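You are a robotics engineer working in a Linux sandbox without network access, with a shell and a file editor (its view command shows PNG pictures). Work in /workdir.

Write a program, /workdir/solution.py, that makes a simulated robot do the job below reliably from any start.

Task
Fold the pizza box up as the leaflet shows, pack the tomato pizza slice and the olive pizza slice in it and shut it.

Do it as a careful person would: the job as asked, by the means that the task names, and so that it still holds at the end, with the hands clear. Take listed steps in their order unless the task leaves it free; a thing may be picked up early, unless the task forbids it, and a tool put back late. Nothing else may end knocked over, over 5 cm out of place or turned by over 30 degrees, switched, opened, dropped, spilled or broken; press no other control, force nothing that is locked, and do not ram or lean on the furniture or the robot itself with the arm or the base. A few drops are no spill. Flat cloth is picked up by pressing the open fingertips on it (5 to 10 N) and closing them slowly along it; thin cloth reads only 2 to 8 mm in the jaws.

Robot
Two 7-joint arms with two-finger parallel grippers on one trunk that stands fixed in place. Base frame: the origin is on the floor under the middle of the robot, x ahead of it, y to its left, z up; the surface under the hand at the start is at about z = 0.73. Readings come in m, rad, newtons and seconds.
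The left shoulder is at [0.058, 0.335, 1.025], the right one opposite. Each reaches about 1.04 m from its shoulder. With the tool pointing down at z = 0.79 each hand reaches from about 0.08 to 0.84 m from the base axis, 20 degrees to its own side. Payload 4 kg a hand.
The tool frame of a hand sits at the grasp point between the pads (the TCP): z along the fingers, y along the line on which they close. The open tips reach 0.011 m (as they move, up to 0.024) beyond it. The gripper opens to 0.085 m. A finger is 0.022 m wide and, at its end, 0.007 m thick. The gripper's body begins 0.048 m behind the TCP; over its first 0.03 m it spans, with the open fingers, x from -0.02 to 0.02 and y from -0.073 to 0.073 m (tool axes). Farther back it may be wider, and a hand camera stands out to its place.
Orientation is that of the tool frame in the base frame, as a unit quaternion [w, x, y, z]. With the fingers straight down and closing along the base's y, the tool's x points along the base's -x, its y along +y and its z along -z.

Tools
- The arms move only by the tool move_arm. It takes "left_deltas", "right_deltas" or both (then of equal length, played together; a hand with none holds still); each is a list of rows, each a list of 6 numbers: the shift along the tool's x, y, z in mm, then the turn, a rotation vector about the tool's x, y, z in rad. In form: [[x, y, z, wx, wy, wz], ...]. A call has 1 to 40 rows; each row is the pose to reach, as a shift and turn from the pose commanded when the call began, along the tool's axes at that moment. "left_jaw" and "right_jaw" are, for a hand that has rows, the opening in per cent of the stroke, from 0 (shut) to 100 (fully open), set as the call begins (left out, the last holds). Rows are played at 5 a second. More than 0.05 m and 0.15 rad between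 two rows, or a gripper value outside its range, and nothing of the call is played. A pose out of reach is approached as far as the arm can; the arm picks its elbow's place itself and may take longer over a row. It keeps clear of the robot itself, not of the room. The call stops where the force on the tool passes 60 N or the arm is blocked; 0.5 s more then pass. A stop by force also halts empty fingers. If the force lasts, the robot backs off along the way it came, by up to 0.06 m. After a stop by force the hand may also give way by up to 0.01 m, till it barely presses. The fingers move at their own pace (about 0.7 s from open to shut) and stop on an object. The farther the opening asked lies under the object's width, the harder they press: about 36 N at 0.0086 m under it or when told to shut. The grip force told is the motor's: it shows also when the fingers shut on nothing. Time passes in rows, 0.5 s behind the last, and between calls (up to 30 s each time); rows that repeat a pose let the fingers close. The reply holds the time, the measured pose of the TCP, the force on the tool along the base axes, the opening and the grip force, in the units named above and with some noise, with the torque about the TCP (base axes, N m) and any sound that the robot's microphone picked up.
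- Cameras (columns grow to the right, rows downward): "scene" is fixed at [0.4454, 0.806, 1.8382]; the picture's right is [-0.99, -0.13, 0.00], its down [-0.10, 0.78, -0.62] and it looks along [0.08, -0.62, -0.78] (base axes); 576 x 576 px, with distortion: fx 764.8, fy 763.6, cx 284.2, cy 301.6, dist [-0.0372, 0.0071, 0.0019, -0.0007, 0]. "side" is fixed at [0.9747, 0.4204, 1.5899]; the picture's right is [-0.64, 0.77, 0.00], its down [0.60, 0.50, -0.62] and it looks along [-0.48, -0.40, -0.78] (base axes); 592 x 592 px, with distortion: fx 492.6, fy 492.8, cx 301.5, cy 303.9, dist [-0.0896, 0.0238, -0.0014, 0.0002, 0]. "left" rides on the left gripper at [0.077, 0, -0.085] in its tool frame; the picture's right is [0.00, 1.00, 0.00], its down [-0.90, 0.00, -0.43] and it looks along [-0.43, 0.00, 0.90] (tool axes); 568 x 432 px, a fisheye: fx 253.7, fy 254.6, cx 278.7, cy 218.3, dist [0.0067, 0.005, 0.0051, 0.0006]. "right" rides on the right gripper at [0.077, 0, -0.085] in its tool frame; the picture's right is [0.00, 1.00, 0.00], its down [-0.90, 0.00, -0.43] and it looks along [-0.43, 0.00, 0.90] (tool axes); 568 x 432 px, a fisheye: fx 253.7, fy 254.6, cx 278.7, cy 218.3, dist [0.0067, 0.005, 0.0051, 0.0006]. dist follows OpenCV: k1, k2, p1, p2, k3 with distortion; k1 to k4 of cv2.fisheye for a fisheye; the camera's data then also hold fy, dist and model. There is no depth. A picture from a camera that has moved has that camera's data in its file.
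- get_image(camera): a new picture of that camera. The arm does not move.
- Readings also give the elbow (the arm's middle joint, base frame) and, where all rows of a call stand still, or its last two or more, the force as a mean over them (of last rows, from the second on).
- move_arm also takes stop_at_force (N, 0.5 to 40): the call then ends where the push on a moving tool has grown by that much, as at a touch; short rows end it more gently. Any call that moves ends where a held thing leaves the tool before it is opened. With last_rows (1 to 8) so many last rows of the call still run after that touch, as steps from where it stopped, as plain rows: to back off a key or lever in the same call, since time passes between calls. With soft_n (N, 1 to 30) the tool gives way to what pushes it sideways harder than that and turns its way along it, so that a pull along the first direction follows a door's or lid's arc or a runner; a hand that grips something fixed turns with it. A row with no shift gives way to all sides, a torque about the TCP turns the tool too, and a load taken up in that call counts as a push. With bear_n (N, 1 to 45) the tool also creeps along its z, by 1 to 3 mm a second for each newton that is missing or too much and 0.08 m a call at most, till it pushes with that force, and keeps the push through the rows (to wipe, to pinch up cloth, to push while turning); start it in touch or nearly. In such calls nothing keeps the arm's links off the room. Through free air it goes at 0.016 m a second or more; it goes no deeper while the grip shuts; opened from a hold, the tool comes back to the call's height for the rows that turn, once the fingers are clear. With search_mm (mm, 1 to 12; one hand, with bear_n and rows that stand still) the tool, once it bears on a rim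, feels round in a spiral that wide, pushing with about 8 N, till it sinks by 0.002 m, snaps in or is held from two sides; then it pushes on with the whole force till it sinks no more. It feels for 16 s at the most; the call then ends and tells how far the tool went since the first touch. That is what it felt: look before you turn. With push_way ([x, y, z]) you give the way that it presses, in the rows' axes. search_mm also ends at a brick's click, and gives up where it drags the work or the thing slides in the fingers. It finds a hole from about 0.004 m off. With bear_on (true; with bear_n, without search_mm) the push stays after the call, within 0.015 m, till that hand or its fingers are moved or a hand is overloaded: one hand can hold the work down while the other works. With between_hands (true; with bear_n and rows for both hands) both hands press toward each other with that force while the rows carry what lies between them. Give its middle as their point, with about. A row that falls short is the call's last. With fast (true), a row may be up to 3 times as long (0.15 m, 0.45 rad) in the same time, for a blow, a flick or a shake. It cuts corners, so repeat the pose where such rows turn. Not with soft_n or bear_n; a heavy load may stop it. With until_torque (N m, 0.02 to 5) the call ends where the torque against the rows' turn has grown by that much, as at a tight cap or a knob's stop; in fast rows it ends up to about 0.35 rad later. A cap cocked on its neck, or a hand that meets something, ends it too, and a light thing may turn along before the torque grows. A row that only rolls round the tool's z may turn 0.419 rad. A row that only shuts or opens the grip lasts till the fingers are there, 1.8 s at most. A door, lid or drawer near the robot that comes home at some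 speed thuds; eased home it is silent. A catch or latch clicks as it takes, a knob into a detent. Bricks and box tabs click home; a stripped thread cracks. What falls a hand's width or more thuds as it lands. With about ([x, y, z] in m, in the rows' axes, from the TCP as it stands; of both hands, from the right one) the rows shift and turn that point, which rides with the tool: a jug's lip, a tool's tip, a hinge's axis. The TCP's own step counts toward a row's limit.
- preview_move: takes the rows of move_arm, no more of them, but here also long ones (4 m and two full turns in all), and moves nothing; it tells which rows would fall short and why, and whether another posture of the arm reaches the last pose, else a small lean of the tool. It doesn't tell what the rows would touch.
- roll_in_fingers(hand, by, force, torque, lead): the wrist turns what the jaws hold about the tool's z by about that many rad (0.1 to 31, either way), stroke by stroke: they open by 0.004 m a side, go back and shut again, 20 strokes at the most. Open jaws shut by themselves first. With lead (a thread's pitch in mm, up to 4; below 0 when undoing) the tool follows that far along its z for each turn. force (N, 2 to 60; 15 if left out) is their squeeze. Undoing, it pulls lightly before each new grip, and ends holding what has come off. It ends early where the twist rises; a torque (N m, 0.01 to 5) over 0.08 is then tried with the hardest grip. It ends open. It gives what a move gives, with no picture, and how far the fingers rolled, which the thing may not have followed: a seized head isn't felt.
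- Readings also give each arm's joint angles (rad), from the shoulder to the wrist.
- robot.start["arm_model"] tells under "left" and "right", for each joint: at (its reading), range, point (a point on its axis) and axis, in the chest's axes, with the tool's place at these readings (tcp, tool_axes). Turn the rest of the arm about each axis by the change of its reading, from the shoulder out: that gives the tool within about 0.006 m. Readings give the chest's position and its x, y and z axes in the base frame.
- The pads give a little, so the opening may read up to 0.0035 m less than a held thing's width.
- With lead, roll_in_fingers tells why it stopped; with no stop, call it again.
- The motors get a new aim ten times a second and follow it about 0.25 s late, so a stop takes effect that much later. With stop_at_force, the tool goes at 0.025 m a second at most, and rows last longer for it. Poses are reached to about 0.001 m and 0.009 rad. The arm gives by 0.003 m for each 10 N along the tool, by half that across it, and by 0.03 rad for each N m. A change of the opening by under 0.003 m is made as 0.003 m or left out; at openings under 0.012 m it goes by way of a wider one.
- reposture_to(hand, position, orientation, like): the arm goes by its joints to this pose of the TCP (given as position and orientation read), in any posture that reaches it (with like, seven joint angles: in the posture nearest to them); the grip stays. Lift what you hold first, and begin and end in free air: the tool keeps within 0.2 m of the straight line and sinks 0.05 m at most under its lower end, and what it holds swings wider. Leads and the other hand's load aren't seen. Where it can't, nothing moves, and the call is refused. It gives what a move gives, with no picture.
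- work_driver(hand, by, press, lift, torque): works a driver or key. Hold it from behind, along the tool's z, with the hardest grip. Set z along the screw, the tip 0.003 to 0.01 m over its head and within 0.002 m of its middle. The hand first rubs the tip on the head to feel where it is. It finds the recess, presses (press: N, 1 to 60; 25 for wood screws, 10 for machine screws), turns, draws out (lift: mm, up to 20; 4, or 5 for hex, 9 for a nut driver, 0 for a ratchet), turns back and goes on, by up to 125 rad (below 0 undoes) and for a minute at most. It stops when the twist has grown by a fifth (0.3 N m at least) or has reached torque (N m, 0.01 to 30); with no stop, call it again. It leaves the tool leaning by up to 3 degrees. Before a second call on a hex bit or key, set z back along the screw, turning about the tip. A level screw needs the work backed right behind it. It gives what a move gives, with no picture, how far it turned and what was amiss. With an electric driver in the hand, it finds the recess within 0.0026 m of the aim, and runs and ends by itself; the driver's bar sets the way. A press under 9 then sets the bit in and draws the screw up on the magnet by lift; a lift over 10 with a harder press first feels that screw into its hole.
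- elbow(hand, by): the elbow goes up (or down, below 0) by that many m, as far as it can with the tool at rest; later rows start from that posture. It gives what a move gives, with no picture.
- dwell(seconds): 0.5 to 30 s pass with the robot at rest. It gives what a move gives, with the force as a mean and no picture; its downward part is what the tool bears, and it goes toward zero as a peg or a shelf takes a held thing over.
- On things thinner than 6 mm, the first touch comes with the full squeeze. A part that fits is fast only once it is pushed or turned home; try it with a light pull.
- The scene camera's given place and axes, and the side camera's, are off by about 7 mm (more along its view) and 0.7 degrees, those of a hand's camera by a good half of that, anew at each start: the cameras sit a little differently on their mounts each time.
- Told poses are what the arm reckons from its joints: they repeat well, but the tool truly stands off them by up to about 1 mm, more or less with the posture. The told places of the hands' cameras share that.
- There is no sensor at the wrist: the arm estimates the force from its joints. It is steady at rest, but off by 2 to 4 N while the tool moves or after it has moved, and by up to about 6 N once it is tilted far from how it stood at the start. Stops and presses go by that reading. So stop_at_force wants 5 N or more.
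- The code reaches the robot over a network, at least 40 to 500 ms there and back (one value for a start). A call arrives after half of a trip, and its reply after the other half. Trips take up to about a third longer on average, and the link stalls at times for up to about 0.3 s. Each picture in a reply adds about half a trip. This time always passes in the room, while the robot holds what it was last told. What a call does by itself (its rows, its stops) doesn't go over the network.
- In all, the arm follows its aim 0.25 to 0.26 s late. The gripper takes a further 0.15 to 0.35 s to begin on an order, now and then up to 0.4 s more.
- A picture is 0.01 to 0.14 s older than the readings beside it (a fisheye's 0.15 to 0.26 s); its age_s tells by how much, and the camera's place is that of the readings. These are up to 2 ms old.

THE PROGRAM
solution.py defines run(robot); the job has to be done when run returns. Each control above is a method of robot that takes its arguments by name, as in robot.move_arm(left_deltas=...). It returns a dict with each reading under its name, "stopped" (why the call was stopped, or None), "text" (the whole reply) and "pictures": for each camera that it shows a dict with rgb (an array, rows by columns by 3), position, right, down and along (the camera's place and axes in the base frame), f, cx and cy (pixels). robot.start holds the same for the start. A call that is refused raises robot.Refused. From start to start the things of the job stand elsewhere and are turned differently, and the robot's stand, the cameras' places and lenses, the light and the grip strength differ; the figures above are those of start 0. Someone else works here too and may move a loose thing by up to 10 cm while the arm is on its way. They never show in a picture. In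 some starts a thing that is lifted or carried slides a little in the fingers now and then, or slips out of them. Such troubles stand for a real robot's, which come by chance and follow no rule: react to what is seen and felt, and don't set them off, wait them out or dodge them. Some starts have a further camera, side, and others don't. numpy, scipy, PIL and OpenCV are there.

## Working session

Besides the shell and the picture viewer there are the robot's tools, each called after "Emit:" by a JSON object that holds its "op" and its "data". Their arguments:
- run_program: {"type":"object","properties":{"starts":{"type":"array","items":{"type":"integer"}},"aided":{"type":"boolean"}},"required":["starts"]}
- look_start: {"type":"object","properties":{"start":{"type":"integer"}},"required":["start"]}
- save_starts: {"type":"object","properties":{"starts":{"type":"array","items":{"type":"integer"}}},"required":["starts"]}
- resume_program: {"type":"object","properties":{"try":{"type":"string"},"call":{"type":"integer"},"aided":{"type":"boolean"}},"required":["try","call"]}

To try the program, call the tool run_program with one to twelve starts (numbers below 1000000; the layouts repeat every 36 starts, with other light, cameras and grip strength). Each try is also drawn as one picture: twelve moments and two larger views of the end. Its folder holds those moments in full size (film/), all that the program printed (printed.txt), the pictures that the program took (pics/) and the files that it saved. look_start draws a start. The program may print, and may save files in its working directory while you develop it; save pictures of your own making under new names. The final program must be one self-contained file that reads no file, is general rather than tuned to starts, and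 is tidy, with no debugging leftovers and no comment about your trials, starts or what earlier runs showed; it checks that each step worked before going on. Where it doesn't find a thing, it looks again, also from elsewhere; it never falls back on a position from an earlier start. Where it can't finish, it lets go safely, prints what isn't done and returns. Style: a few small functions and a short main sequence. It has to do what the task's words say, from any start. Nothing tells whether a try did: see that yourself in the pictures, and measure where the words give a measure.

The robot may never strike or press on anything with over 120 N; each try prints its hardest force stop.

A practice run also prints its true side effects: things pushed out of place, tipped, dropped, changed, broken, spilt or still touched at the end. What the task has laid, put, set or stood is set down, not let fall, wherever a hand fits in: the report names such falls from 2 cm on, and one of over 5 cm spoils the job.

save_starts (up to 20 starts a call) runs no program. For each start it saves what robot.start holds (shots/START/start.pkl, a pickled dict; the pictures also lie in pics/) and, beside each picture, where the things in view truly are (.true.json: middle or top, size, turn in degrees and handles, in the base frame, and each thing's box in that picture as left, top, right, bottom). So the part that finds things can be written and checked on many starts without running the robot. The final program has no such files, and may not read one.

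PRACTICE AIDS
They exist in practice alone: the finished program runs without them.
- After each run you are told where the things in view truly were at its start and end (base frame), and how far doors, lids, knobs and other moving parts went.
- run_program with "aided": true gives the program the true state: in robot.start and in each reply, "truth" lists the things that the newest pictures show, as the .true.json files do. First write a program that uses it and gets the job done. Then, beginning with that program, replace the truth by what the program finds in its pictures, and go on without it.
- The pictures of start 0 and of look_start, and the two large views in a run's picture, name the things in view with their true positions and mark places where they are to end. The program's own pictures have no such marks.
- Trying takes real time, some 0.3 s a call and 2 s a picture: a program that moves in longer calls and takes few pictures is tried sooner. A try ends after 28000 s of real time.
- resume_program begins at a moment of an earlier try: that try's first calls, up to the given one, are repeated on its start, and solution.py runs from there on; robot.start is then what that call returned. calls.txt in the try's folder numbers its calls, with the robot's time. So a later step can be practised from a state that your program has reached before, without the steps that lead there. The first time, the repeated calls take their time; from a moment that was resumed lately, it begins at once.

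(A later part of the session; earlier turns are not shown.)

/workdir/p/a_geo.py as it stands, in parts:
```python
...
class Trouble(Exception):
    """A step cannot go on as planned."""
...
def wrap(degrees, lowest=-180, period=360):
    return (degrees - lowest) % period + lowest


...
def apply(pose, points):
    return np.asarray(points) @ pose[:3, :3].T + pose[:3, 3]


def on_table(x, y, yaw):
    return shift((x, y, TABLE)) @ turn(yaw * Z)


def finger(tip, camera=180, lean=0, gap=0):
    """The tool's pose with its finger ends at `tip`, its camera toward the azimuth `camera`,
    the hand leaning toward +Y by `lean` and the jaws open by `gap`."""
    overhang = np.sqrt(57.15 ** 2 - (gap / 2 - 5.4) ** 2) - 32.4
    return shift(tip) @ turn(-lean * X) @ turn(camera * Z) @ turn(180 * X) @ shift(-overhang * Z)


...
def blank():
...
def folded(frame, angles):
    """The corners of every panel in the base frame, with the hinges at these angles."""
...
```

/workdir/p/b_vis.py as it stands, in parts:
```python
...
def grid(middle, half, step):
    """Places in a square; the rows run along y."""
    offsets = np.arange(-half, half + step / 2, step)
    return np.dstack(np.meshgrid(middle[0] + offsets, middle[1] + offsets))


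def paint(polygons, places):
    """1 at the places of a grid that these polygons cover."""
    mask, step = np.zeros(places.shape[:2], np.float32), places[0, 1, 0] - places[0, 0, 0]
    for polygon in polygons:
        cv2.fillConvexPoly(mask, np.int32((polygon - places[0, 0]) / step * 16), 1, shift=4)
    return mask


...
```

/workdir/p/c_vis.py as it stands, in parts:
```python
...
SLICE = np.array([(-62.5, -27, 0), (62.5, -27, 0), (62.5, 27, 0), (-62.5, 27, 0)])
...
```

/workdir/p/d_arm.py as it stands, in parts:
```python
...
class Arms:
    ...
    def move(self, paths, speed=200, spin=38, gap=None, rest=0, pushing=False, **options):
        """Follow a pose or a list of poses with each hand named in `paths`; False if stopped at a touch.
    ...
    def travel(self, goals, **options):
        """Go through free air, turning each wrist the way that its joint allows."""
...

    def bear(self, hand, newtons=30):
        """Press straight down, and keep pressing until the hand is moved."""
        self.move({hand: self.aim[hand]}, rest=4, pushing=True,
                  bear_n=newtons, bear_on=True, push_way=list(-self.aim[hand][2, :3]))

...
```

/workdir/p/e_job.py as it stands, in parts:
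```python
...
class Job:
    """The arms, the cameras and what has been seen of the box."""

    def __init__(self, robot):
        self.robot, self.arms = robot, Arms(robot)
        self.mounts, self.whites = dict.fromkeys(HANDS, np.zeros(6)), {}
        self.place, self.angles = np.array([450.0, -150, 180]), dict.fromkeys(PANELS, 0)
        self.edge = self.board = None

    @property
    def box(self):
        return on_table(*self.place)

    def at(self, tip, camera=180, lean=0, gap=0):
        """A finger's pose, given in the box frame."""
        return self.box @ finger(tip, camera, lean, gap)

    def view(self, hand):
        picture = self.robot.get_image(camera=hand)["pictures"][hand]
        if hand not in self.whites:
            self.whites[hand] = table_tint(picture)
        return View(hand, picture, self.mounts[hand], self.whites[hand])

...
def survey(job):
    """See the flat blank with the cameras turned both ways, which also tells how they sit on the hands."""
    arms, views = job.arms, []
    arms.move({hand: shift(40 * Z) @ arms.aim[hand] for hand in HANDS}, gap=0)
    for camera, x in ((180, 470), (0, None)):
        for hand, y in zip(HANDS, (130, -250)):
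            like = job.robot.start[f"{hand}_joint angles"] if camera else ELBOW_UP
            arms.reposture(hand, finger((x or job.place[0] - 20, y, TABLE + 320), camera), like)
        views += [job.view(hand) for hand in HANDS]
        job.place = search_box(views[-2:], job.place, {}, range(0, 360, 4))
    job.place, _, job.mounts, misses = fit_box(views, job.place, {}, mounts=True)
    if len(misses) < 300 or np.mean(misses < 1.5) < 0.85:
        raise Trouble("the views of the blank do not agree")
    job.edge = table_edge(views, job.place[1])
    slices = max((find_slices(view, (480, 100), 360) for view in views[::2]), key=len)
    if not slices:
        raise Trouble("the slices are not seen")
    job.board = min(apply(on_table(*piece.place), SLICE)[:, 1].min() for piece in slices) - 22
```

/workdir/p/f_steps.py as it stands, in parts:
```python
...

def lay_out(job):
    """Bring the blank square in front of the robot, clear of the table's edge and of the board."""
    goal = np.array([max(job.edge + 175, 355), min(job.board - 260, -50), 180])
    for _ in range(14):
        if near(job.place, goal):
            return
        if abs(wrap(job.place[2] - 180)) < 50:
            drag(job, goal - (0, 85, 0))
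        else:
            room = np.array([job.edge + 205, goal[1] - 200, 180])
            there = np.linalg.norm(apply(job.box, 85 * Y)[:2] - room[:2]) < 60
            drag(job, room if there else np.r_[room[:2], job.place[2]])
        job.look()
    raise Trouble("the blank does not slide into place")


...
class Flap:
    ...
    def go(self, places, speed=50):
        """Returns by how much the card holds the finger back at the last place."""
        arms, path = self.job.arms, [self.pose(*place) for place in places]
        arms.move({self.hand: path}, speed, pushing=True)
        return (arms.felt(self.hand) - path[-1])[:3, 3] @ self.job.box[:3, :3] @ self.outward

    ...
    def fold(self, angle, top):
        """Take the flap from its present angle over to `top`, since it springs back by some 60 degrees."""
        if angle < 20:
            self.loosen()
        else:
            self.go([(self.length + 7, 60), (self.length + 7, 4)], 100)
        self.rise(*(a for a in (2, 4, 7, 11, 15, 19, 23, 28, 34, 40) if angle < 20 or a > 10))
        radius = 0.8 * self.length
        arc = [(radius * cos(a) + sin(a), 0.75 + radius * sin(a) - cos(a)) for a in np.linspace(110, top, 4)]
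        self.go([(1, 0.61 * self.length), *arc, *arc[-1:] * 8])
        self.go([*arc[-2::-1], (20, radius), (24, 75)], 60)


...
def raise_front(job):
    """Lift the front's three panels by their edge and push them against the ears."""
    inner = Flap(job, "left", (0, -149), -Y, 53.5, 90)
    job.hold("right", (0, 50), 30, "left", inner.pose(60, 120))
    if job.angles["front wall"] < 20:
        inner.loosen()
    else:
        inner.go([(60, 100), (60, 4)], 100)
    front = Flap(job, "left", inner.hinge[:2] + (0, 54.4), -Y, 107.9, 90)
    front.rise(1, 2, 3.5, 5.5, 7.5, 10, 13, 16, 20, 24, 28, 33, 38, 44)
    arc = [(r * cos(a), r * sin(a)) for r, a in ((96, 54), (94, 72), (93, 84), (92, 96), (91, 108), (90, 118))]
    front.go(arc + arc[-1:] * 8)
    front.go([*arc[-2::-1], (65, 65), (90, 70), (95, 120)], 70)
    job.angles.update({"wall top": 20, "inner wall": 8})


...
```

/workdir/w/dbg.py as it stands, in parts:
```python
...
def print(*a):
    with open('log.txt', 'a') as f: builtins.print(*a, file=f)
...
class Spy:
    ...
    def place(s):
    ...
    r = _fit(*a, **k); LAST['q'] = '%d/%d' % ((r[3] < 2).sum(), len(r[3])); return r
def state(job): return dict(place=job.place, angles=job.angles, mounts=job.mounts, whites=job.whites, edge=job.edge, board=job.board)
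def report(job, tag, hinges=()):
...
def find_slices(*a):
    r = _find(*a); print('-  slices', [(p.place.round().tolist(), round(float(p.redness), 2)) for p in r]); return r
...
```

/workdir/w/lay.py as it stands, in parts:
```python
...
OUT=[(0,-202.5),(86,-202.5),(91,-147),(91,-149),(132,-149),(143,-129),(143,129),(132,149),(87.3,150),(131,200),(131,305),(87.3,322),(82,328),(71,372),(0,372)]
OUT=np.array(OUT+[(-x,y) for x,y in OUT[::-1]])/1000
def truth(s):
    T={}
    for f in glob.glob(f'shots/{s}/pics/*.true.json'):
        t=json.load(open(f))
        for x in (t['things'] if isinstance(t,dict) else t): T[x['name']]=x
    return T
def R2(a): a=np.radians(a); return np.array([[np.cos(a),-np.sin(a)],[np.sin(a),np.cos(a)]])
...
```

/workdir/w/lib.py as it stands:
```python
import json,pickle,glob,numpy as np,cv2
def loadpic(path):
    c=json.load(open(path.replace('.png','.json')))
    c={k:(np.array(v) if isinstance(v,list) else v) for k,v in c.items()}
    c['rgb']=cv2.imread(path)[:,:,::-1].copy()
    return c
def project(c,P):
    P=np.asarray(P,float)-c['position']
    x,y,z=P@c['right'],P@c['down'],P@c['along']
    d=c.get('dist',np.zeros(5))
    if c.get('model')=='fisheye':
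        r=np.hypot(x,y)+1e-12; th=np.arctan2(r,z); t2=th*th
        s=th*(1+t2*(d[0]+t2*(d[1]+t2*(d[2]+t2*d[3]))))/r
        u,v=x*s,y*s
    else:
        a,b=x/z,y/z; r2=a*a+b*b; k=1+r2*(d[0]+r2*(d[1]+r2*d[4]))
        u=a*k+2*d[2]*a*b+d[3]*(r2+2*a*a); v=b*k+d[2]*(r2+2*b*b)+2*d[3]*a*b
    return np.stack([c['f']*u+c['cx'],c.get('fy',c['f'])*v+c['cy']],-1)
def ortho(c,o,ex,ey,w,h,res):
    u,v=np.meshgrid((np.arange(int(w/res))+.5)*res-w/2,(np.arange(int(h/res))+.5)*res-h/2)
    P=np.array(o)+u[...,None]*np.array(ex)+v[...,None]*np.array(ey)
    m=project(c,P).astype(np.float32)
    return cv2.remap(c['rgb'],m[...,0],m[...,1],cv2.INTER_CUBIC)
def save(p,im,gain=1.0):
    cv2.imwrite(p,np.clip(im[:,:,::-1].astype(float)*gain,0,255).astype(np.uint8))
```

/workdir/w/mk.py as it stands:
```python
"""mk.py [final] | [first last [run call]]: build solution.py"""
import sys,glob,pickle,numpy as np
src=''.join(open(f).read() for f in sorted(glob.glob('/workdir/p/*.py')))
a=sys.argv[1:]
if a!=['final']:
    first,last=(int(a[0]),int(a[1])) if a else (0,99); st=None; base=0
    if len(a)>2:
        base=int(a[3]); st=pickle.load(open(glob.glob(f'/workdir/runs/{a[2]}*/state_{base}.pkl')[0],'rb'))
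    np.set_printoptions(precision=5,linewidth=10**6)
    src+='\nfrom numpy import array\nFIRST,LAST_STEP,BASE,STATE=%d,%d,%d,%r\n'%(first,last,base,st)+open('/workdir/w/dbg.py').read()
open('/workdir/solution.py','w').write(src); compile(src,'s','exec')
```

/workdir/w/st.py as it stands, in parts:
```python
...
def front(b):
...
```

View /workdir/w/a.png

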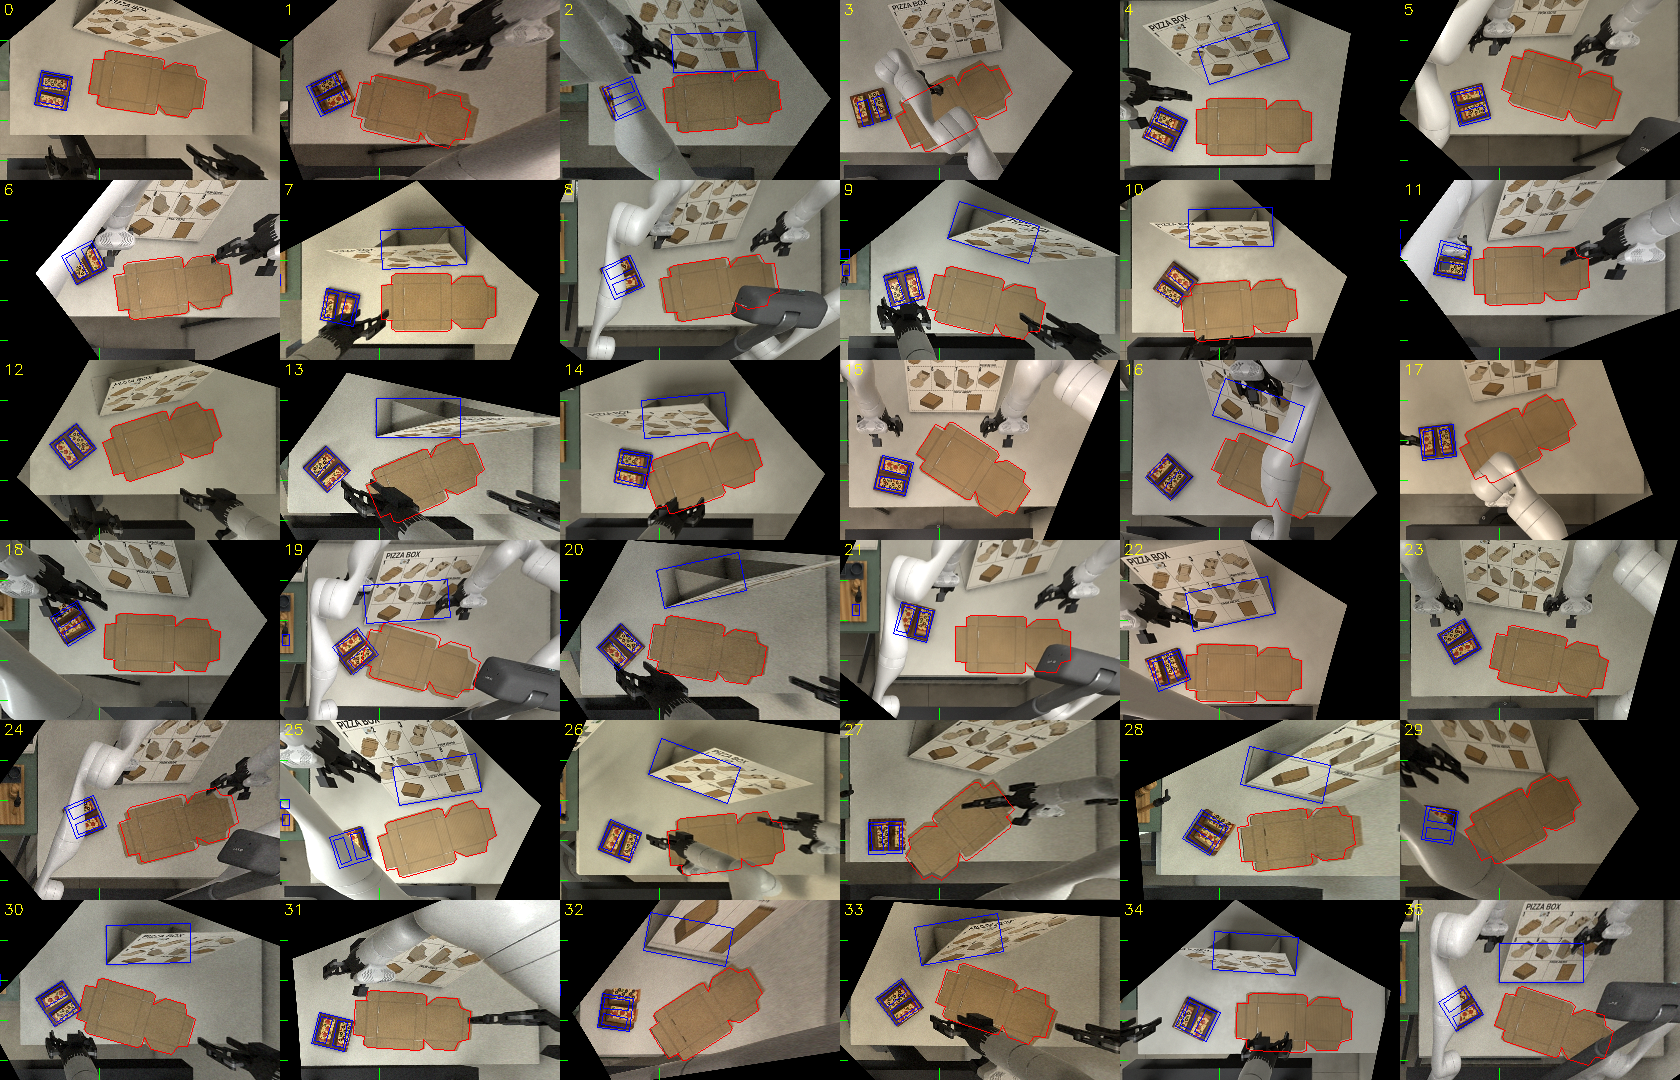

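View /workdir/runs/042_start55/film.png

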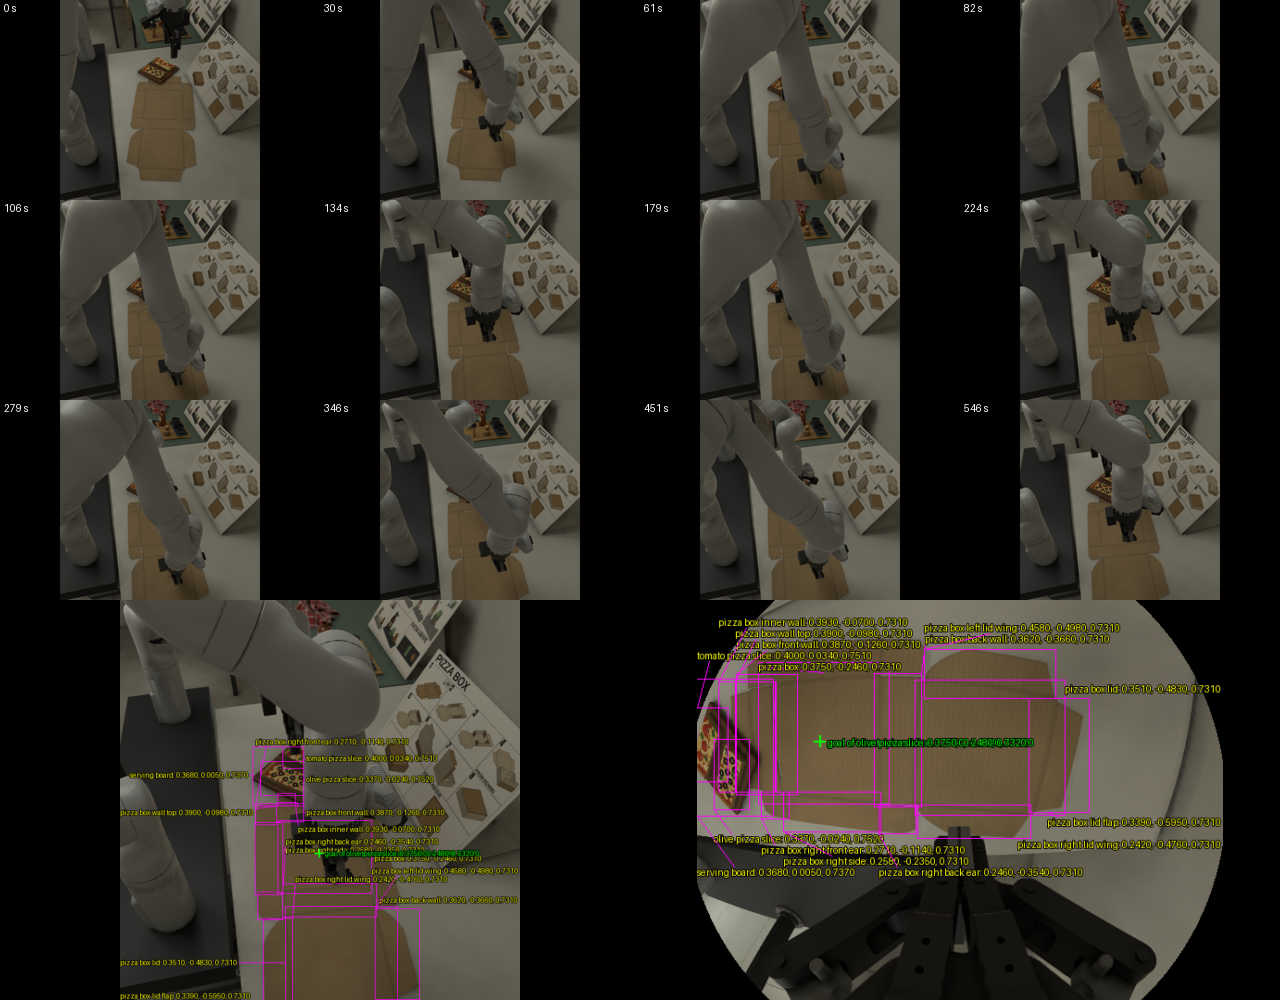

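```bash
cd /workdir; sed -n 1,45p runs/042_start55/log.txt | cut -c1-260; grep 'lay_out.drag' runs/042_start63/log.txt | cut -c1-200
```

```text
 1 t1 survey.survey l F[1, -2, 0] w0/23.4 j7=2.6 r F[0, 0, 1] w0/23.7 j7=2.5 box[417, -125, 731, 165, 0] tomato[478, 149, 751, 307, 1] olive[412, 95, 752, 312, 1] board[445, 122, 737, 219, 1] leaflet[692, -134, 863, 274, 0] 
 2 t3 survey.reposture l F[1, 0, 0] w0/28.7 j7=2.2  
 3 t5 survey.reposture r F[-1, 2, 2] w0/25.1 j7=2.7  
 6 t16 survey.reposture l F[0, 0, -2] w0/27.8 j7=-0.5  
 7 t25 survey.reposture r F[1, 0, 0] w0/25.2 j7=-0.3  
-  slices [([480.0, 151.0, 127.0], 1.53), ([412.0, 97.0, 132.0], 1.25)]
-  slices [([479.0, 151.0, 127.0], 1.5), ([412.0, 97.0, 132.0], 1.2)]
-9 survey [ 418.1 -125.2  164.9] err [ 1.1 -0.2  0.2] 737/748 
-  edge 178.0 board 10.614582924077439 {'left': array([ 0.8,  3.3, -0.6,  0.1, -0.2, -0.1]), 'right': array([-0.8,  0.9, -1.9, -0.2,  0. ,  0.3])}
#STEP laying out the blank call 9 t25
 10 t30 drag.travel l F[-1, 0, 2] w0/28.1 j7=-0.7 r F[-1, 1, 1] w0/25.9 j7=0.5  
 11 t32 lay_out.drag l F[-2, 1, 1] w0/28.2 j7=-0.7 r F[0, 1, 3] w0/25.6 j7=0.5  
 12 t33 lay_out.drag l F[-3, 0, 9] w0/28.3 j7=-0.7 r F[-2, -1, 13] w0/25.3 j7=0.5  
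 13 t38 lay_out.drag l F[2, 3, 8] w0/28.4 j7=-1.0 r F[0, 6, 12] w0/25.5 j7=0.8 box[378, -233, 731, 171, 0] tomato[416, 46, 751, 310, 1] olive[352, -11, 752, 315, 1] 
 14 t40 look.lift l F[-1, -2, 0] w0/27.6 j7=-1.0 r F[-1, 0, 1] w0/25.3 j7=0.7  
 15 t42 look.travel l F[-2, 0, 1] w0/28.1 j7=-0.8 r F[0, 0, 1] w0/25.0 j7=-0.0 board[384, 17, 737, 222, 1] 
-17 see lr [ 378.7 -233.8  170.6] err [ 0.5 -1.   0. ] 348/352 
 18 t47 drag.travel l F[-1, 0, 0] w0/28.4 j7=-0.8 r F[-1, 1, 2] w0/25.2 j7=0.7  
 19 t48 lay_out.drag l F[0, -1, 0] w0/27.9 j7=-0.8 r F[-1, 0, 2] w0/24.9 j7=0.8  
 20 t50 lay_out.drag l F[-2, 1, 8] w0/27.6 j7=-0.8 r F[-2, 0, 13] w0/25.0 j7=0.8  
 21 t52 lay_out.drag l F[5, 2, 6] w0/28.2 j7=-0.9 r F[-6, 5, 13] w0/25.7 j7=0.8 box[375, -242, 731, 173, 0] tomato[406, 37, 751, 310, 1] olive[342, -20, 752, 315, 1] 
 22 t53 look.lift l F[0, -2, 0] w0/28.4 j7=-0.9 r F[-2, 0, 0] w0/25.1 j7=0.7  
 23 t54 look.travel l F[-1, -1, 0] w0/28.1 j7=-1.0 r F[0, 1, 1] w0/25.6 j7=0.3 board[374, 9, 737, 222, 1] 
-25 see lr [ 375.8 -241.8  172.9] err [0.7 0.1 0.2] 358/363 
 26 t58 drag.travel l F[-2, 0, 1] w0/27.8 j7=-0.9 r F[-1, 1, 2] w0/25.4 j7=0.7  
 27 t60 lay_out.drag l F[2, 0, 2] w0/28.0 j7=-0.8 r F[0, 0, 2] w0/25.2 j7=0.8  
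 28 t61 lay_out.drag l F[-2, 1, 6] w0/27.9 j7=-0.8 r F[-2, 1, 14] w0/25.4 j7=0.8  
 29 t63 lay_out.drag l F[4, -1, 7] w0/28.1 j7=-0.9 r F[-7, 6, 13] w0/25.7 j7=0.8 tomato[402, 35, 751, 311, 1] olive[339, -22, 752, 316, 1] 
 30 t64 look.lift l F[0, 1, 0] w0/28.0 j7=-0.9 r F[0, 0, 1] w0/25.2 j7=0.7  
 31 t66 look.travel l F[-1, 0, 1] w0/28.5 j7=-1.0 r F[0, 1, 0] w0/25.5 j7=0.4 board[370, 7, 737, 223, 1] 
-33 see lr [ 375.7 -244.8  173.6] err [ 1.1 -0.8 -0. ] 362/372 
 34 t69 drag.travel l F[1, -1, 1] w0/27.6 j7=-0.8 r F[-1, 1, 1] w0/25.4 j7=0.7  
 35 t71 lay_out.drag l F[0, -2, 2] w0/28.0 j7=-0.8 r F[0, 0, 2] w0/25.7 j7=0.8  
 36 t72 lay_out.drag l F[0, 1, 9] w0/27.8 j7=-0.8 r F[-2, 0, 14] w0/25.4 j7=0.8  
 37 t74 lay_out.drag l F[4, 2, 4] w0/28.1 j7=-0.9 r F[-6, 5, 14] w0/25.7 j7=0.8 box[375, -245, 731, 174, 0] 
 38 t76 look.lift l F[-1, 0, -1] w0/28.2 j7=-0.9 r F[0, 1, 0] w0/25.4 j7=0.7  
 39 t77 look.travel l F[-2, -2, -1] w0/27.8 j7=-1.0 r F[0, 0, 0] w0/25.7 j7=0.4  
-41 see lr [ 375.5 -245.3  173.9] err [ 0.6 -0.4  0. ] 361/369 
 42 t81 drag.travel l F[-1, 0, 0] w0/28.0 j7=-0.8 r F[0, 2, 2] w0/25.4 j7=0.7  
 43 t82 lay_out.drag l F[-2, 1, 1] w0/27.6 j7=-0.8 r F[0, 1, 1] w0/25.8 j7=0.8  
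 44 t84 lay_out.drag l F[-2, 2, 9] w0/28.3 j7=-0.8 r F[-2, 2, 14] w0/25.1 j7=0.8  
 45 t86 lay_out.drag l F[3, -1, 5] w0/27.7 j7=-0.9 r F[-5, 6, 14] w0/25.4 j7=0.8  
 46 t87 look.lift l F[-1, 0, 0] w0/28.1 j7=-0.9 r F[0, 1, 1] w0/25.5 j7=0.7  
 47 t89 look.travel l F[-2, 1, 0] w0/28.0 j7=-1.0 r F[0, 1, 2] w0/25.4 j7=0.4  
-49 see lr [ 375.4 -245.3  174. ] err [ 0.5 -0.2 -0.1] 354/364 
 11 t30 lay_out.drag l F[0, -2, 2] w0/23.1 j7=-0.3 r F[2, 0, 0] w0/20.7 j7=0.2  
 12 t31 lay_out.drag l F[-1, -1, 9] w0/22.9 j7=-0.3 r F[0, 0, 10] w0/20.7 j7=0.2  
 13 t36 lay_out.drag l F[1, 2, 6] w0/22.5 j7=-0.6 r F[-1, 3, 8] w0/21.2 j7=0.5 box[523, -294, 731, 38, 0] 
 19 t43 lay_out.drag l F[3, -2, 0] w0/22.3 j7=-0.6 r F[1, 0, 0] w0/21.2 j7=0.4  
 20 t44 lay_out.drag l F[-1, -1, 7] w0/22.7 j7=-0.5 r F[-1, 0, 8] w0/20.8 j7=0.4  
 21 t48 lay_out.drag l F[5, 0, 5] w0/22.6 j7=-0.7 r F[-2, -3, 7] w0/21.6 j7=0.3 box[546, -287, 731, 55, 0] 
 27 t56 lay_out.drag l F[0, -2, 0] w0/23.0 j7=-0.6 r F[2, -1, 1] w0/20.8 j7=0.4  
 28 t57 lay_out.drag l F[-1, 0, 5] w0/22.7 j7=-0.5 r F[0, -1, 9] w0/21.0 j7=0.4  
 29 t60 lay_out.drag l F[3, 0, 5] w0/22.6 j7=-0.7 r F[-2, -2, 9] w0/21.0 j7=0.3 box[579, -250, 731, 83, 0] 
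 35 t68 lay_out.drag l F[1, 0, 0] w0/22.6 j7=-0.6 r F[1, 1, 1] w0/20.9 j7=0.4  
 36 t70 lay_out.drag l F[0, -1, 6] w0/22.8 j7=-0.6 r F[-1, 0, 9] w0/20.4 j7=0.4  
 37 t72 lay_out.drag l F[3, 2, 4] w0/22.5 j7=-0.7 r F[-2, -2, 8] w0/20.6 j7=0.3 box[583, -223, 731, 107, 0] 
 43 t80 lay_out.drag l F[1, -2, 0] w0/22.3 j7=-0.6 r F[1, -1, 1] w0/20.8 j7=0.4  
 44 t82 lay_out.drag l F[0, 0, 6] w0/22.6 j7=-0.6 r F[-1, 0, 9] w0/21.0 j7=0.4  
 45 t85 lay_out.drag l F[4, 1, 6] w0/22.1 j7=-0.7 r F[-1, -3, 9] w0/20.9 j7=0.3 box[541, -203, 731, 140, 0] 
 51 t93 lay_out.drag l F[0, -2, 1] w0/22.2 j7=-0.6 r F[2, 0, 1] w0/20.9 j7=0.5  
 52 t94 lay_out.drag l F[-1, 1, 9] w0/22.7 j7=-0.6 r F[0, -1, 8] w0/20.8 j7=0.5  
 53 t98 lay_out.drag l F[5, -4, 8] w0/22.6 j7=-0.5 r F[0, -3, 8] w0/21.1 j7=0.2 box[459, -81, 731, 176, 0] 
 59 t108 lay_out.drag l F[1, -1, 0] w0/22.0 j7=-0.4 r F[2, 1, -1] w0/20.3 j7=0.4  
 60 t109 lay_out.drag l F[-2, 1, 10] w0/22.5 j7=-0.3 r F[0, -2, 8] w0/20.8 j7=0.4  
 61 t111 lay_out.drag l F[5, -1, 8] w0/22.4 j7=-0.4 r F[-4, -1, 10] w0/20.9 j7=0.4  
```

```bash
cd /workdir; cat > w/ov.py <<'E'
import sys; sys.path.insert(0,'w')
from lay import *
for s in range(36):
    T=truth(s)
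    if 'serving board' not in T: print(s,'no board'); continue
    b=T['pizza box']; t=T['serving board']
    q=np.array([[1,1],[1,-1],[-1,-1],[-1,1]])*np.array(t['size'][:2])/2@R2(t['yaw']).T+t['centre'][:2]
    P=np.float32((OUT@R2(b['yaw']).T+b['centre'][:2])*1000)
    pts=np.vstack([np.linspace(q[i],q[(i+1)%4],40) for i in range(4)])*1000
    d=max(cv2.pointPolygonTest(P,(float(x),float(y)),True) for x,y in pts)
    o=''
    if 'tomato pizza slice' in T and 'olive pizza slice' in T:
        for n in('tomato pizza slice','olive pizza slice'):
            k=T[n]; o+=' %s %.0f'%((R2(t['yaw']).T@(np.array(k['centre'][:2])-t['centre'][:2])*1000).round(),(k['yaw']-t['yaw']+90)%180-90)
    print(s,'overlap %.0f'%d,t['centre'][2],t['tilt'],t['size'],o)
E
python3 w/ov.py
```

```text
0 overlap -92 0.736 0 [0.17, 0.16, 0.012]  [-43.  -0.] 88 [43.  1.] -87
1 overlap -25 0.736 0 [0.17, 0.16, 0.012]  [-43.   0.] 88 [43. -0.] -87
2 overlap -101 0.736 0 [0.17, 0.16, 0.012]  [-43.   0.] 88 [42.  0.] -87
3 no board
4 overlap -41 0.736 0 [0.17, 0.16, 0.012]  [-42.   0.] 88 [43.  0.] -87
5 overlap -92 0.736 0 [0.17, 0.16, 0.012]  [-42.  -0.] 88 [44.  1.] -87
6 overlap -53 0.736 0 [0.17, 0.16, 0.012]  [-43.   0.] 88 [43. -0.] -87
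7 overlap -106 0.736 0 [0.17, 0.16, 0.012]  [-43.   0.] 88 [43. -0.] -87
8 overlap -88 0.736 0 [0.17, 0.16, 0.012]  [-43.  -1.] 88 [44.  0.] -87
9 overlap -22 0.736 0 [0.17, 0.16, 0.012]  [-43.   0.] 88 [42.  0.] -87
10 no board
11 overlap -20 0.736 0 [0.17, 0.16, 0.012]  [-43.   1.] 88 [43. -0.] -87
12 overlap -41 0.736 0 [0.17, 0.16, 0.012]  [-43.  -0.] 88 [43. -0.] -87
13 overlap -110 0.736 0 [0.17, 0.16, 0.012]  [-43.  -0.] 88 [43.  0.] -87
14 overlap 15 0.737 1 [0.17, 0.16, 0.012]  [-43.  -0.] 88 [44.  0.] -87
15 overlap -40 0.736 0 [0.17, 0.16, 0.012]  [-42.   1.] 88 [43. -0.] -87
16 overlap -105 0.736 0 [0.17, 0.16, 0.012]  [-43.  -1.] 88 [44. -0.] -87
17 overlap -20 0.736 0 [0.17, 0.16, 0.012]  [-43.  -0.] 88 [43. -1.] -87
18 overlap -49 0.736 0 [0.17, 0.16, 0.012]  [-43.   1.] 88 [43.  0.] -87
19 overlap 71 0.737 1 [0.17, 0.16, 0.012]  [-43.  -0.] 88 [43.  0.] -87
20 overlap -36 0.736 0 [0.17, 0.16, 0.012]  [-42.  -0.] 88 [44. -0.] -87
21 overlap -123 0.736 0 [0.17, 0.16, 0.012]  [-43.  -0.] 88 [43.  0.] -87
22 overlap 21 0.737 1 [0.17, 0.16, 0.012]  [-43.   1.] 88 [43.  0.] -87
23 overlap -56 0.736 0 [0.17, 0.16, 0.012]  [-43.   0.] 88 [43.  1.] -87
24 overlap -69 0.736 0 [0.17, 0.16, 0.012]  [-43.   0.] 88 [43. -0.] -87
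25 overlap -57 0.736 0 [0.17, 0.16, 0.012]  [-43.  -0.] 88 [43. -1.] -87
26 overlap -128 0.736 0 [0.17, 0.16, 0.012]  [-43.  -0.] 88 [43.  0.] -87
27 overlap -21 0.736 0 [0.17, 0.16, 0.012]  [-43.   1.] 88 [43.  0.] -87
28 overlap -47 0.736 0 [0.17, 0.16, 0.012]  [-43.   1.] 88 [43.  0.] -87
29 overlap -48 0.736 0 [0.17, 0.16, 0.012]  [-43.   0.] 88 [43.  1.] -87
30 overlap 11 0.737 1 [0.17, 0.16, 0.012]  [-43.  -1.] 88 [43. -0.] -87
31 overlap -12 0.736 0 [0.17, 0.16, 0.012]  [-42.   1.] 88 [43.  0.] -87
32 overlap -100 0.736 0 [0.17, 0.16, 0.012]  [-43.  -0.] 88 [42. -0.] -87
33 overlap -72 0.736 0 [0.17, 0.16, 0.012]  [-44.   0.] 88 [42. -0.] -87
34 overlap -85 0.736 0 [0.17, 0.16, 0.012]  [-42.   0.] 88 [43.  1.] -87
35 overlap -71 0.736 0 [0.17, 0.16, 0.012]  [-43.  -0.] 88 [43.  0.] -87
```

```bash
cd /workdir; cat w/st.py | cut -c1-200 | head -150
```

```text
X=(-1,0,0)
def sides(b):
    f=frame(b); Y=-40
    for s,w,h in ((1,'left','right'),(-1,'right','left')):
        x=(-s,0,0); d=1 if h=='right' else -1
        travel(b,**{h:corner(f,(-25*s,Y+25*d,80),lean(90*d,45),x,(0,0,0)),w:f.tip((160*s,Y,130),x=x)})
        press(b,f,h,(-25*s,Y+25*d),lean(90*d,45),x)
        F=Flap(b,f,w,(91*s,Y),(s,0),52,x); F.raise_(); F.crease(154,12)
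        lift(b,w,0.08); lift(b,h,0.08); look(b); f=frame(b)
        travel(b,left=f.tip((0,-170,160),x=X),right=f.tip((0,130,160),x=X))
    print('CALL sides',b.n)
def ears(b):
    f=frame(b)
    press(b,f,'left',(0,-50),lean(-90,35),X,25)
    ear(b,f,'right',-1,1,X,d=20,wait=2)
    lift(b,'left',0.1); lift(b,'right',0.05)
    travel(b,left=f.tip((60,-50,120),x=X),right=corner(f,(-30,190,100),lean(90,30),X,(0,0,0)))
    press(b,f,'right',(-30,190),lean(90,30),X,30)
    ear(b,f,'left',1,1,X,d=20,wait=2); lift(b,'right',0.1)
    travel(b,left=f.tip((60,-150,120),x=X),right=corner(f,(0,45,120),lean(90,30),X,(0,0,0)))
    press(b,f,'right',(0,45),lean(90,30),X,30)
    for s in (1,-1): ear(b,f,'left',s,-1,X,d=20,wait=2)
    print('CALL ears',b.n)
def front(b):
    look(b); f=frame(b); x=(0,1,0)
    travel(b,left=f.tip((0,-215,110),x=x))
    F=Flap(b,f,'left',(0,-149),(0,-1),53.5,x)
    F.go([(F.L+7,75)],jaws={'left':0},v=0.15)
    for k in range(4):
        F.seat(25)
        if F.rise([1,2,3.5,5,7.5,10,13,16,19,22]): break
    F.seat(20)
    G=Flap(b,f,'left',F.hinge[:2]+(0,54.4),(0,-1),107.9,x)
    G.rise([1,2,3.5,5.5,7.5,10,13]); G.rise([16,20,24]); G.rise([28,33]); G.rise([38,44])
    pol=lambda R,a:(R*cd(a),R*sd(a))
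    for p in ((96,54),(95,62),(94,72),(93,84),(92,96),(91,108),(90,118)): G.go([pol(*p)],v=0.05); ang(b,'%s %s'%(p,b.F('left')))
    b.call('dwell',seconds=8); b.pic('side')
    G.go([pol(92,a) for a in (105,90,75,60,45)]+[(90,70),(95,120)],v=0.06); ang(b,'front rest'); look(b)
    print('CALL front',b.n)
def roll(b):
    f=frame(b); w=36
    O=lambda r,z,t,w=w:f.tip(A([0,-94.6-r,z])+A([0,cd(t),sd(t)])*w/2,lean(-90,t),X,w)
    U=lambda a,R=80:O(R*cd(a)+27.6,R*sd(a)-33,50)
    travel(b,left=O(110,100,50)); b.move(left=[O(110,22,50),U(45)],jaws={'left':w},log=False,v=0.1); ang(b)
    b.move(left=[U(a) for a in (55,65,75,85,97,108)],v=0.04,w=0.35,contact=True,log=False); ang(b,b.F('left'))
    for z,t,k in ((43,40,30),(45,28,24),(46,15,19),(46,0,15),(40,0,15),(30,0,15),(22,0,11),(16,0,8)):
        b.move(left=O(0,z,t,k),jaws={'left':k},hold=2,v=0.03,w=0.35,contact=True,log=False); ang(b,'%s %s %s %s'%((z,t,k),b.F('left'),b.last['left_gripper_width'],b.last['left_grasp_force']))
    b.move(left=O(0,16,0,6),jaws={'left':0},hold=5,contact=True); ang(b,'pinch'); print(list(b.last))
    print('CALL pinched',b.n)
    b.move(left=b.cmd['left'],jaws={'left':24},hold=4,contact=True); ang(b,'open'); b.call('dwell',seconds=5); b.pic('left'); ang(b,'later')
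def grab(b,f):
    P=lambda z,w:f.tip((0,-92.3,z),x=X,w=w)
    travel(b,left=P(90,40)); b.move(left=P(20,40),jaws={'left':40},v=0.1,log=False); b.move(left=P(20,6),jaws={'left':0},hold=6,contact=True)
def carry(b,f,g):
    p,R=b.cmd['left']; D=g.R@f.R.T
    b.move(left=(g.c+D@(p-f.c),D@R),v=0.08,w=0.3,contact=True,log=False)
    b.move(left=b.cmd['left'],jaws={'left':30},hold=4,contact=True,log=False); lift(b,'left',0.1); ang(b,'carried')
    return g
def wings(b,f):
    travel(b,right=corner(f,(-25,275,90),lean(90,40),X,(0,0,0)),left=f.tip((150,245,110),x=X))
    press(b,f,'right',(-25,275),lean(90,40),X)
    F=Flap(b,f,'left',(87.3,245),(1,0),43.7,X); F.raise_(); F.crease(160,12)
    lift(b,'left',0.05); lift(b,'right',0.12); look(b); f=frame(b)
    grab(b,f); f=carry(b,f,Frame((0.31,-0.03),180)); look(b); f=frame(b)
    travel(b,left=corner(f,(0,215,110),lean(-90,45),X,(0,0,0)),right=f.tip((-150,245,110),x=X))
    press(b,f,'left',(0,215),lean(-90,45),X)
    F=Flap(b,f,'right',(-87.3,245),(-1,0),43.7,X); F.raise_(); F.crease(160,12)
    print('CALL wings',b.n); x=(0,-1,0)
    travel(b,right=f.tip((0,390,100),x=x))
    F=Flap(b,f,'right',(0,328.2),(0,1),43.8,x); F.raise_(); F.crease(168,12)
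    print('CALL flap',b.n)
def lid(b):
    lift(b,'left',0.1); look(b); f=frame(b); x=(0,-1,0)
    travel(b,left=corner(f,(0,0,120),lean(-90,30),X,(0,0,0))); press(b,f,'left',(0,0),lean(-90,30),X)
    F=Flap(b,f,'right',(0,94.7),(0,1),234.5,x)
    F.go([(245,60)],v=0.1); F.seat(25); F.rise([0.25,0.5,0.8,1.2,1.7,2.3,3,3.7,4.5,5.3,7,9]); F.rise([12,16,20,25,30])

    pol=lambda R,a:(R*cd(a),R*sd(a))
    for p in ((222,40),(220,50),(218,60),(216,72),(215,85)): F.go([pol(*p)],v=0.08); ang(b,'%s %s'%(p,b.F('right')))
    b.call('dwell',seconds=6)
    F.go([pol(215,a) for a in (70,55,42)]+[(215,140)],v=0.08); ang(b,'lid rest'); lift(b,'left',0.1); look(b); ang(b,'free')
    print('CALL lid',b.n)
def shut(b):
    f=frame(b); x=(0,-1,0)
    travel(b,left=corner(f,(0,-125,120),lean(-90,45),X,(0,0,0))); b.move(left=[corner(f,(0,Y,25),lean(-90,45),X,(0,0,0)) for Y in (-125,-106)],v=0.08,log=False)
    F=Flap(b,f,'right',(0,94.7),(0,1),234.5,x); pol=lambda R,a:(R*cd(a),R*sd(a))
    F.go([pol(200,a) for a in (30,42,55,70,85,100,110)],v=0.08); ang(b,'up')
    for a in (130,140,150,158,165,170,175,180):
        F.go([(150*cd(a)+sd(a),52.5+150*sd(a)-cd(a))],v=0.05); ang(b,'%s %s %s'%(a,b.F('right'),b.F('left')))
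        if a in (140,165): b.pic('side')
    F.go([(-150,51)],v=0.02); ang(b,b.F('right')); b.call('dwell',seconds=5); b.pic('side')
    lift(b,'right',0.2); ang(b,'off'); lift(b,'left',0.15); b.call('dwell',seconds=5); look(b); ang(b,'final',True)
```

```bash
cd /workdir; python3 - <<'E'
import re
def sub(f,a,b,n=1):
    s=open(f).read(); assert s.count(a)>=1,(f,a); open(f,'w').write(s.replace(a,b) if n==0 else s.replace(a,b,n))
sub('p/d_arm.py','''    def bear(self''','''    def wait(self, seconds):
        self.reading = self.robot.dwell(seconds=seconds)

    def bear(self''')
sub('p/f_steps.py','''        self.go([(1, 0.61 * self.length), *arc, *arc[-1:] * 8])
''','''        self.go([(1, 0.61 * self.length), *arc])
        self.job.arms.wait(10)
''')
sub('p/f_steps.py','''    front.go(arc + arc[-1:] * 8)
''','''    front.go(arc)
    job.arms.wait(8)
''')
sub('p/e_job.py','''        self.edge = self.board = None''','''        self.edge, self.slices = None, []''')
sub('p/e_job.py','''    def at(self''','''    @property
    def board(self):
        """The y at which the board under the slices begins."""
        return min(apply(on_table(*piece.place), SLICE)[:, 1].min() for piece in self.slices) - 22

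    def at(self''')
sub('p/e_job.py','''    slices = max((find_slices(view, (480, 100), 360) for view in views[::2]), key=len)
    if not slices:
        raise Trouble("the slices are not seen")
    job.board = min(apply(on_table(*piece.place), SLICE)[:, 1].min() for piece in slices) - 22
''','''    job.slices = max((find_slices(view, (480, 100), 360) for view in views[::2]), key=len)
    if not job.slices:
        raise Trouble("the slices are not seen")
''')
sub('p/f_steps.py','''def lay_out(job):
    """Bring the blank square in front of the robot, clear of the table's edge and of the board."""
''','''def board_on_blank(job):
    """The pose of the board, x along the gap between its slices, if it lies on the blank."""
    if len(job.slices) == 2:
        first, second = (piece.place for piece in job.slices)
        across = second - first
        board = on_table(*(first + second)[:2] / 2, wrap(np.degrees(np.arctan2(-across[0], across[1])), 215, 180))
        places = grid(board[:2, 3], 150, 3)
        under = paint([apply(board, np.sign(SLICE) * 88)[:, :2]], places)
        card = paint([corners[:, :2] for corners in folded(job.box, {})], places)
        if 75 < np.linalg.norm(across[:2]) < 100 and (under * card).any():
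            return board


def pull_from_under(job, board):
    """Hold the board down between its slices, at the end farther from the blank, and draw the blank away."""
    middle = apply(job.box, 85 * Y)
    end = 50 * np.sign((board[:3, 3] - middle) @ board[:3, 0])

    def fingers(on_board, on_card, away=0):
        return {"left": board @ finger((end, 0, on_board), 0), "right": finger(middle + (0, -away, on_card), 0, -12)}
    job.arms.travel(fingers(80, 60), gap=0)
    job.arms.move(fingers(30, 12), 100)
    job.arms.move(fingers(10, -7), 30, pushing=True)
    job.arms.move(fingers(10, -7, 120), 40, pushing=True)


def lay_out(job):
    """Bring the blank square in front of the robot, clear of the table's edge and of the board."""
''')
sub('p/f_steps.py','''        if abs(wrap(job.place[2] - 180)) < 50:
''','''        if (board := board_on_blank(job)) is not None:
            pull_from_under(job, board)
        elif abs(wrap(job.place[2] - 180)) < 50:
''')
sub('w/dbg.py','edge=job.edge, board=job.board)','edge=job.edge, slices=job.slices)')
E
python3 w/mk.py
```

```text
(no output)
```

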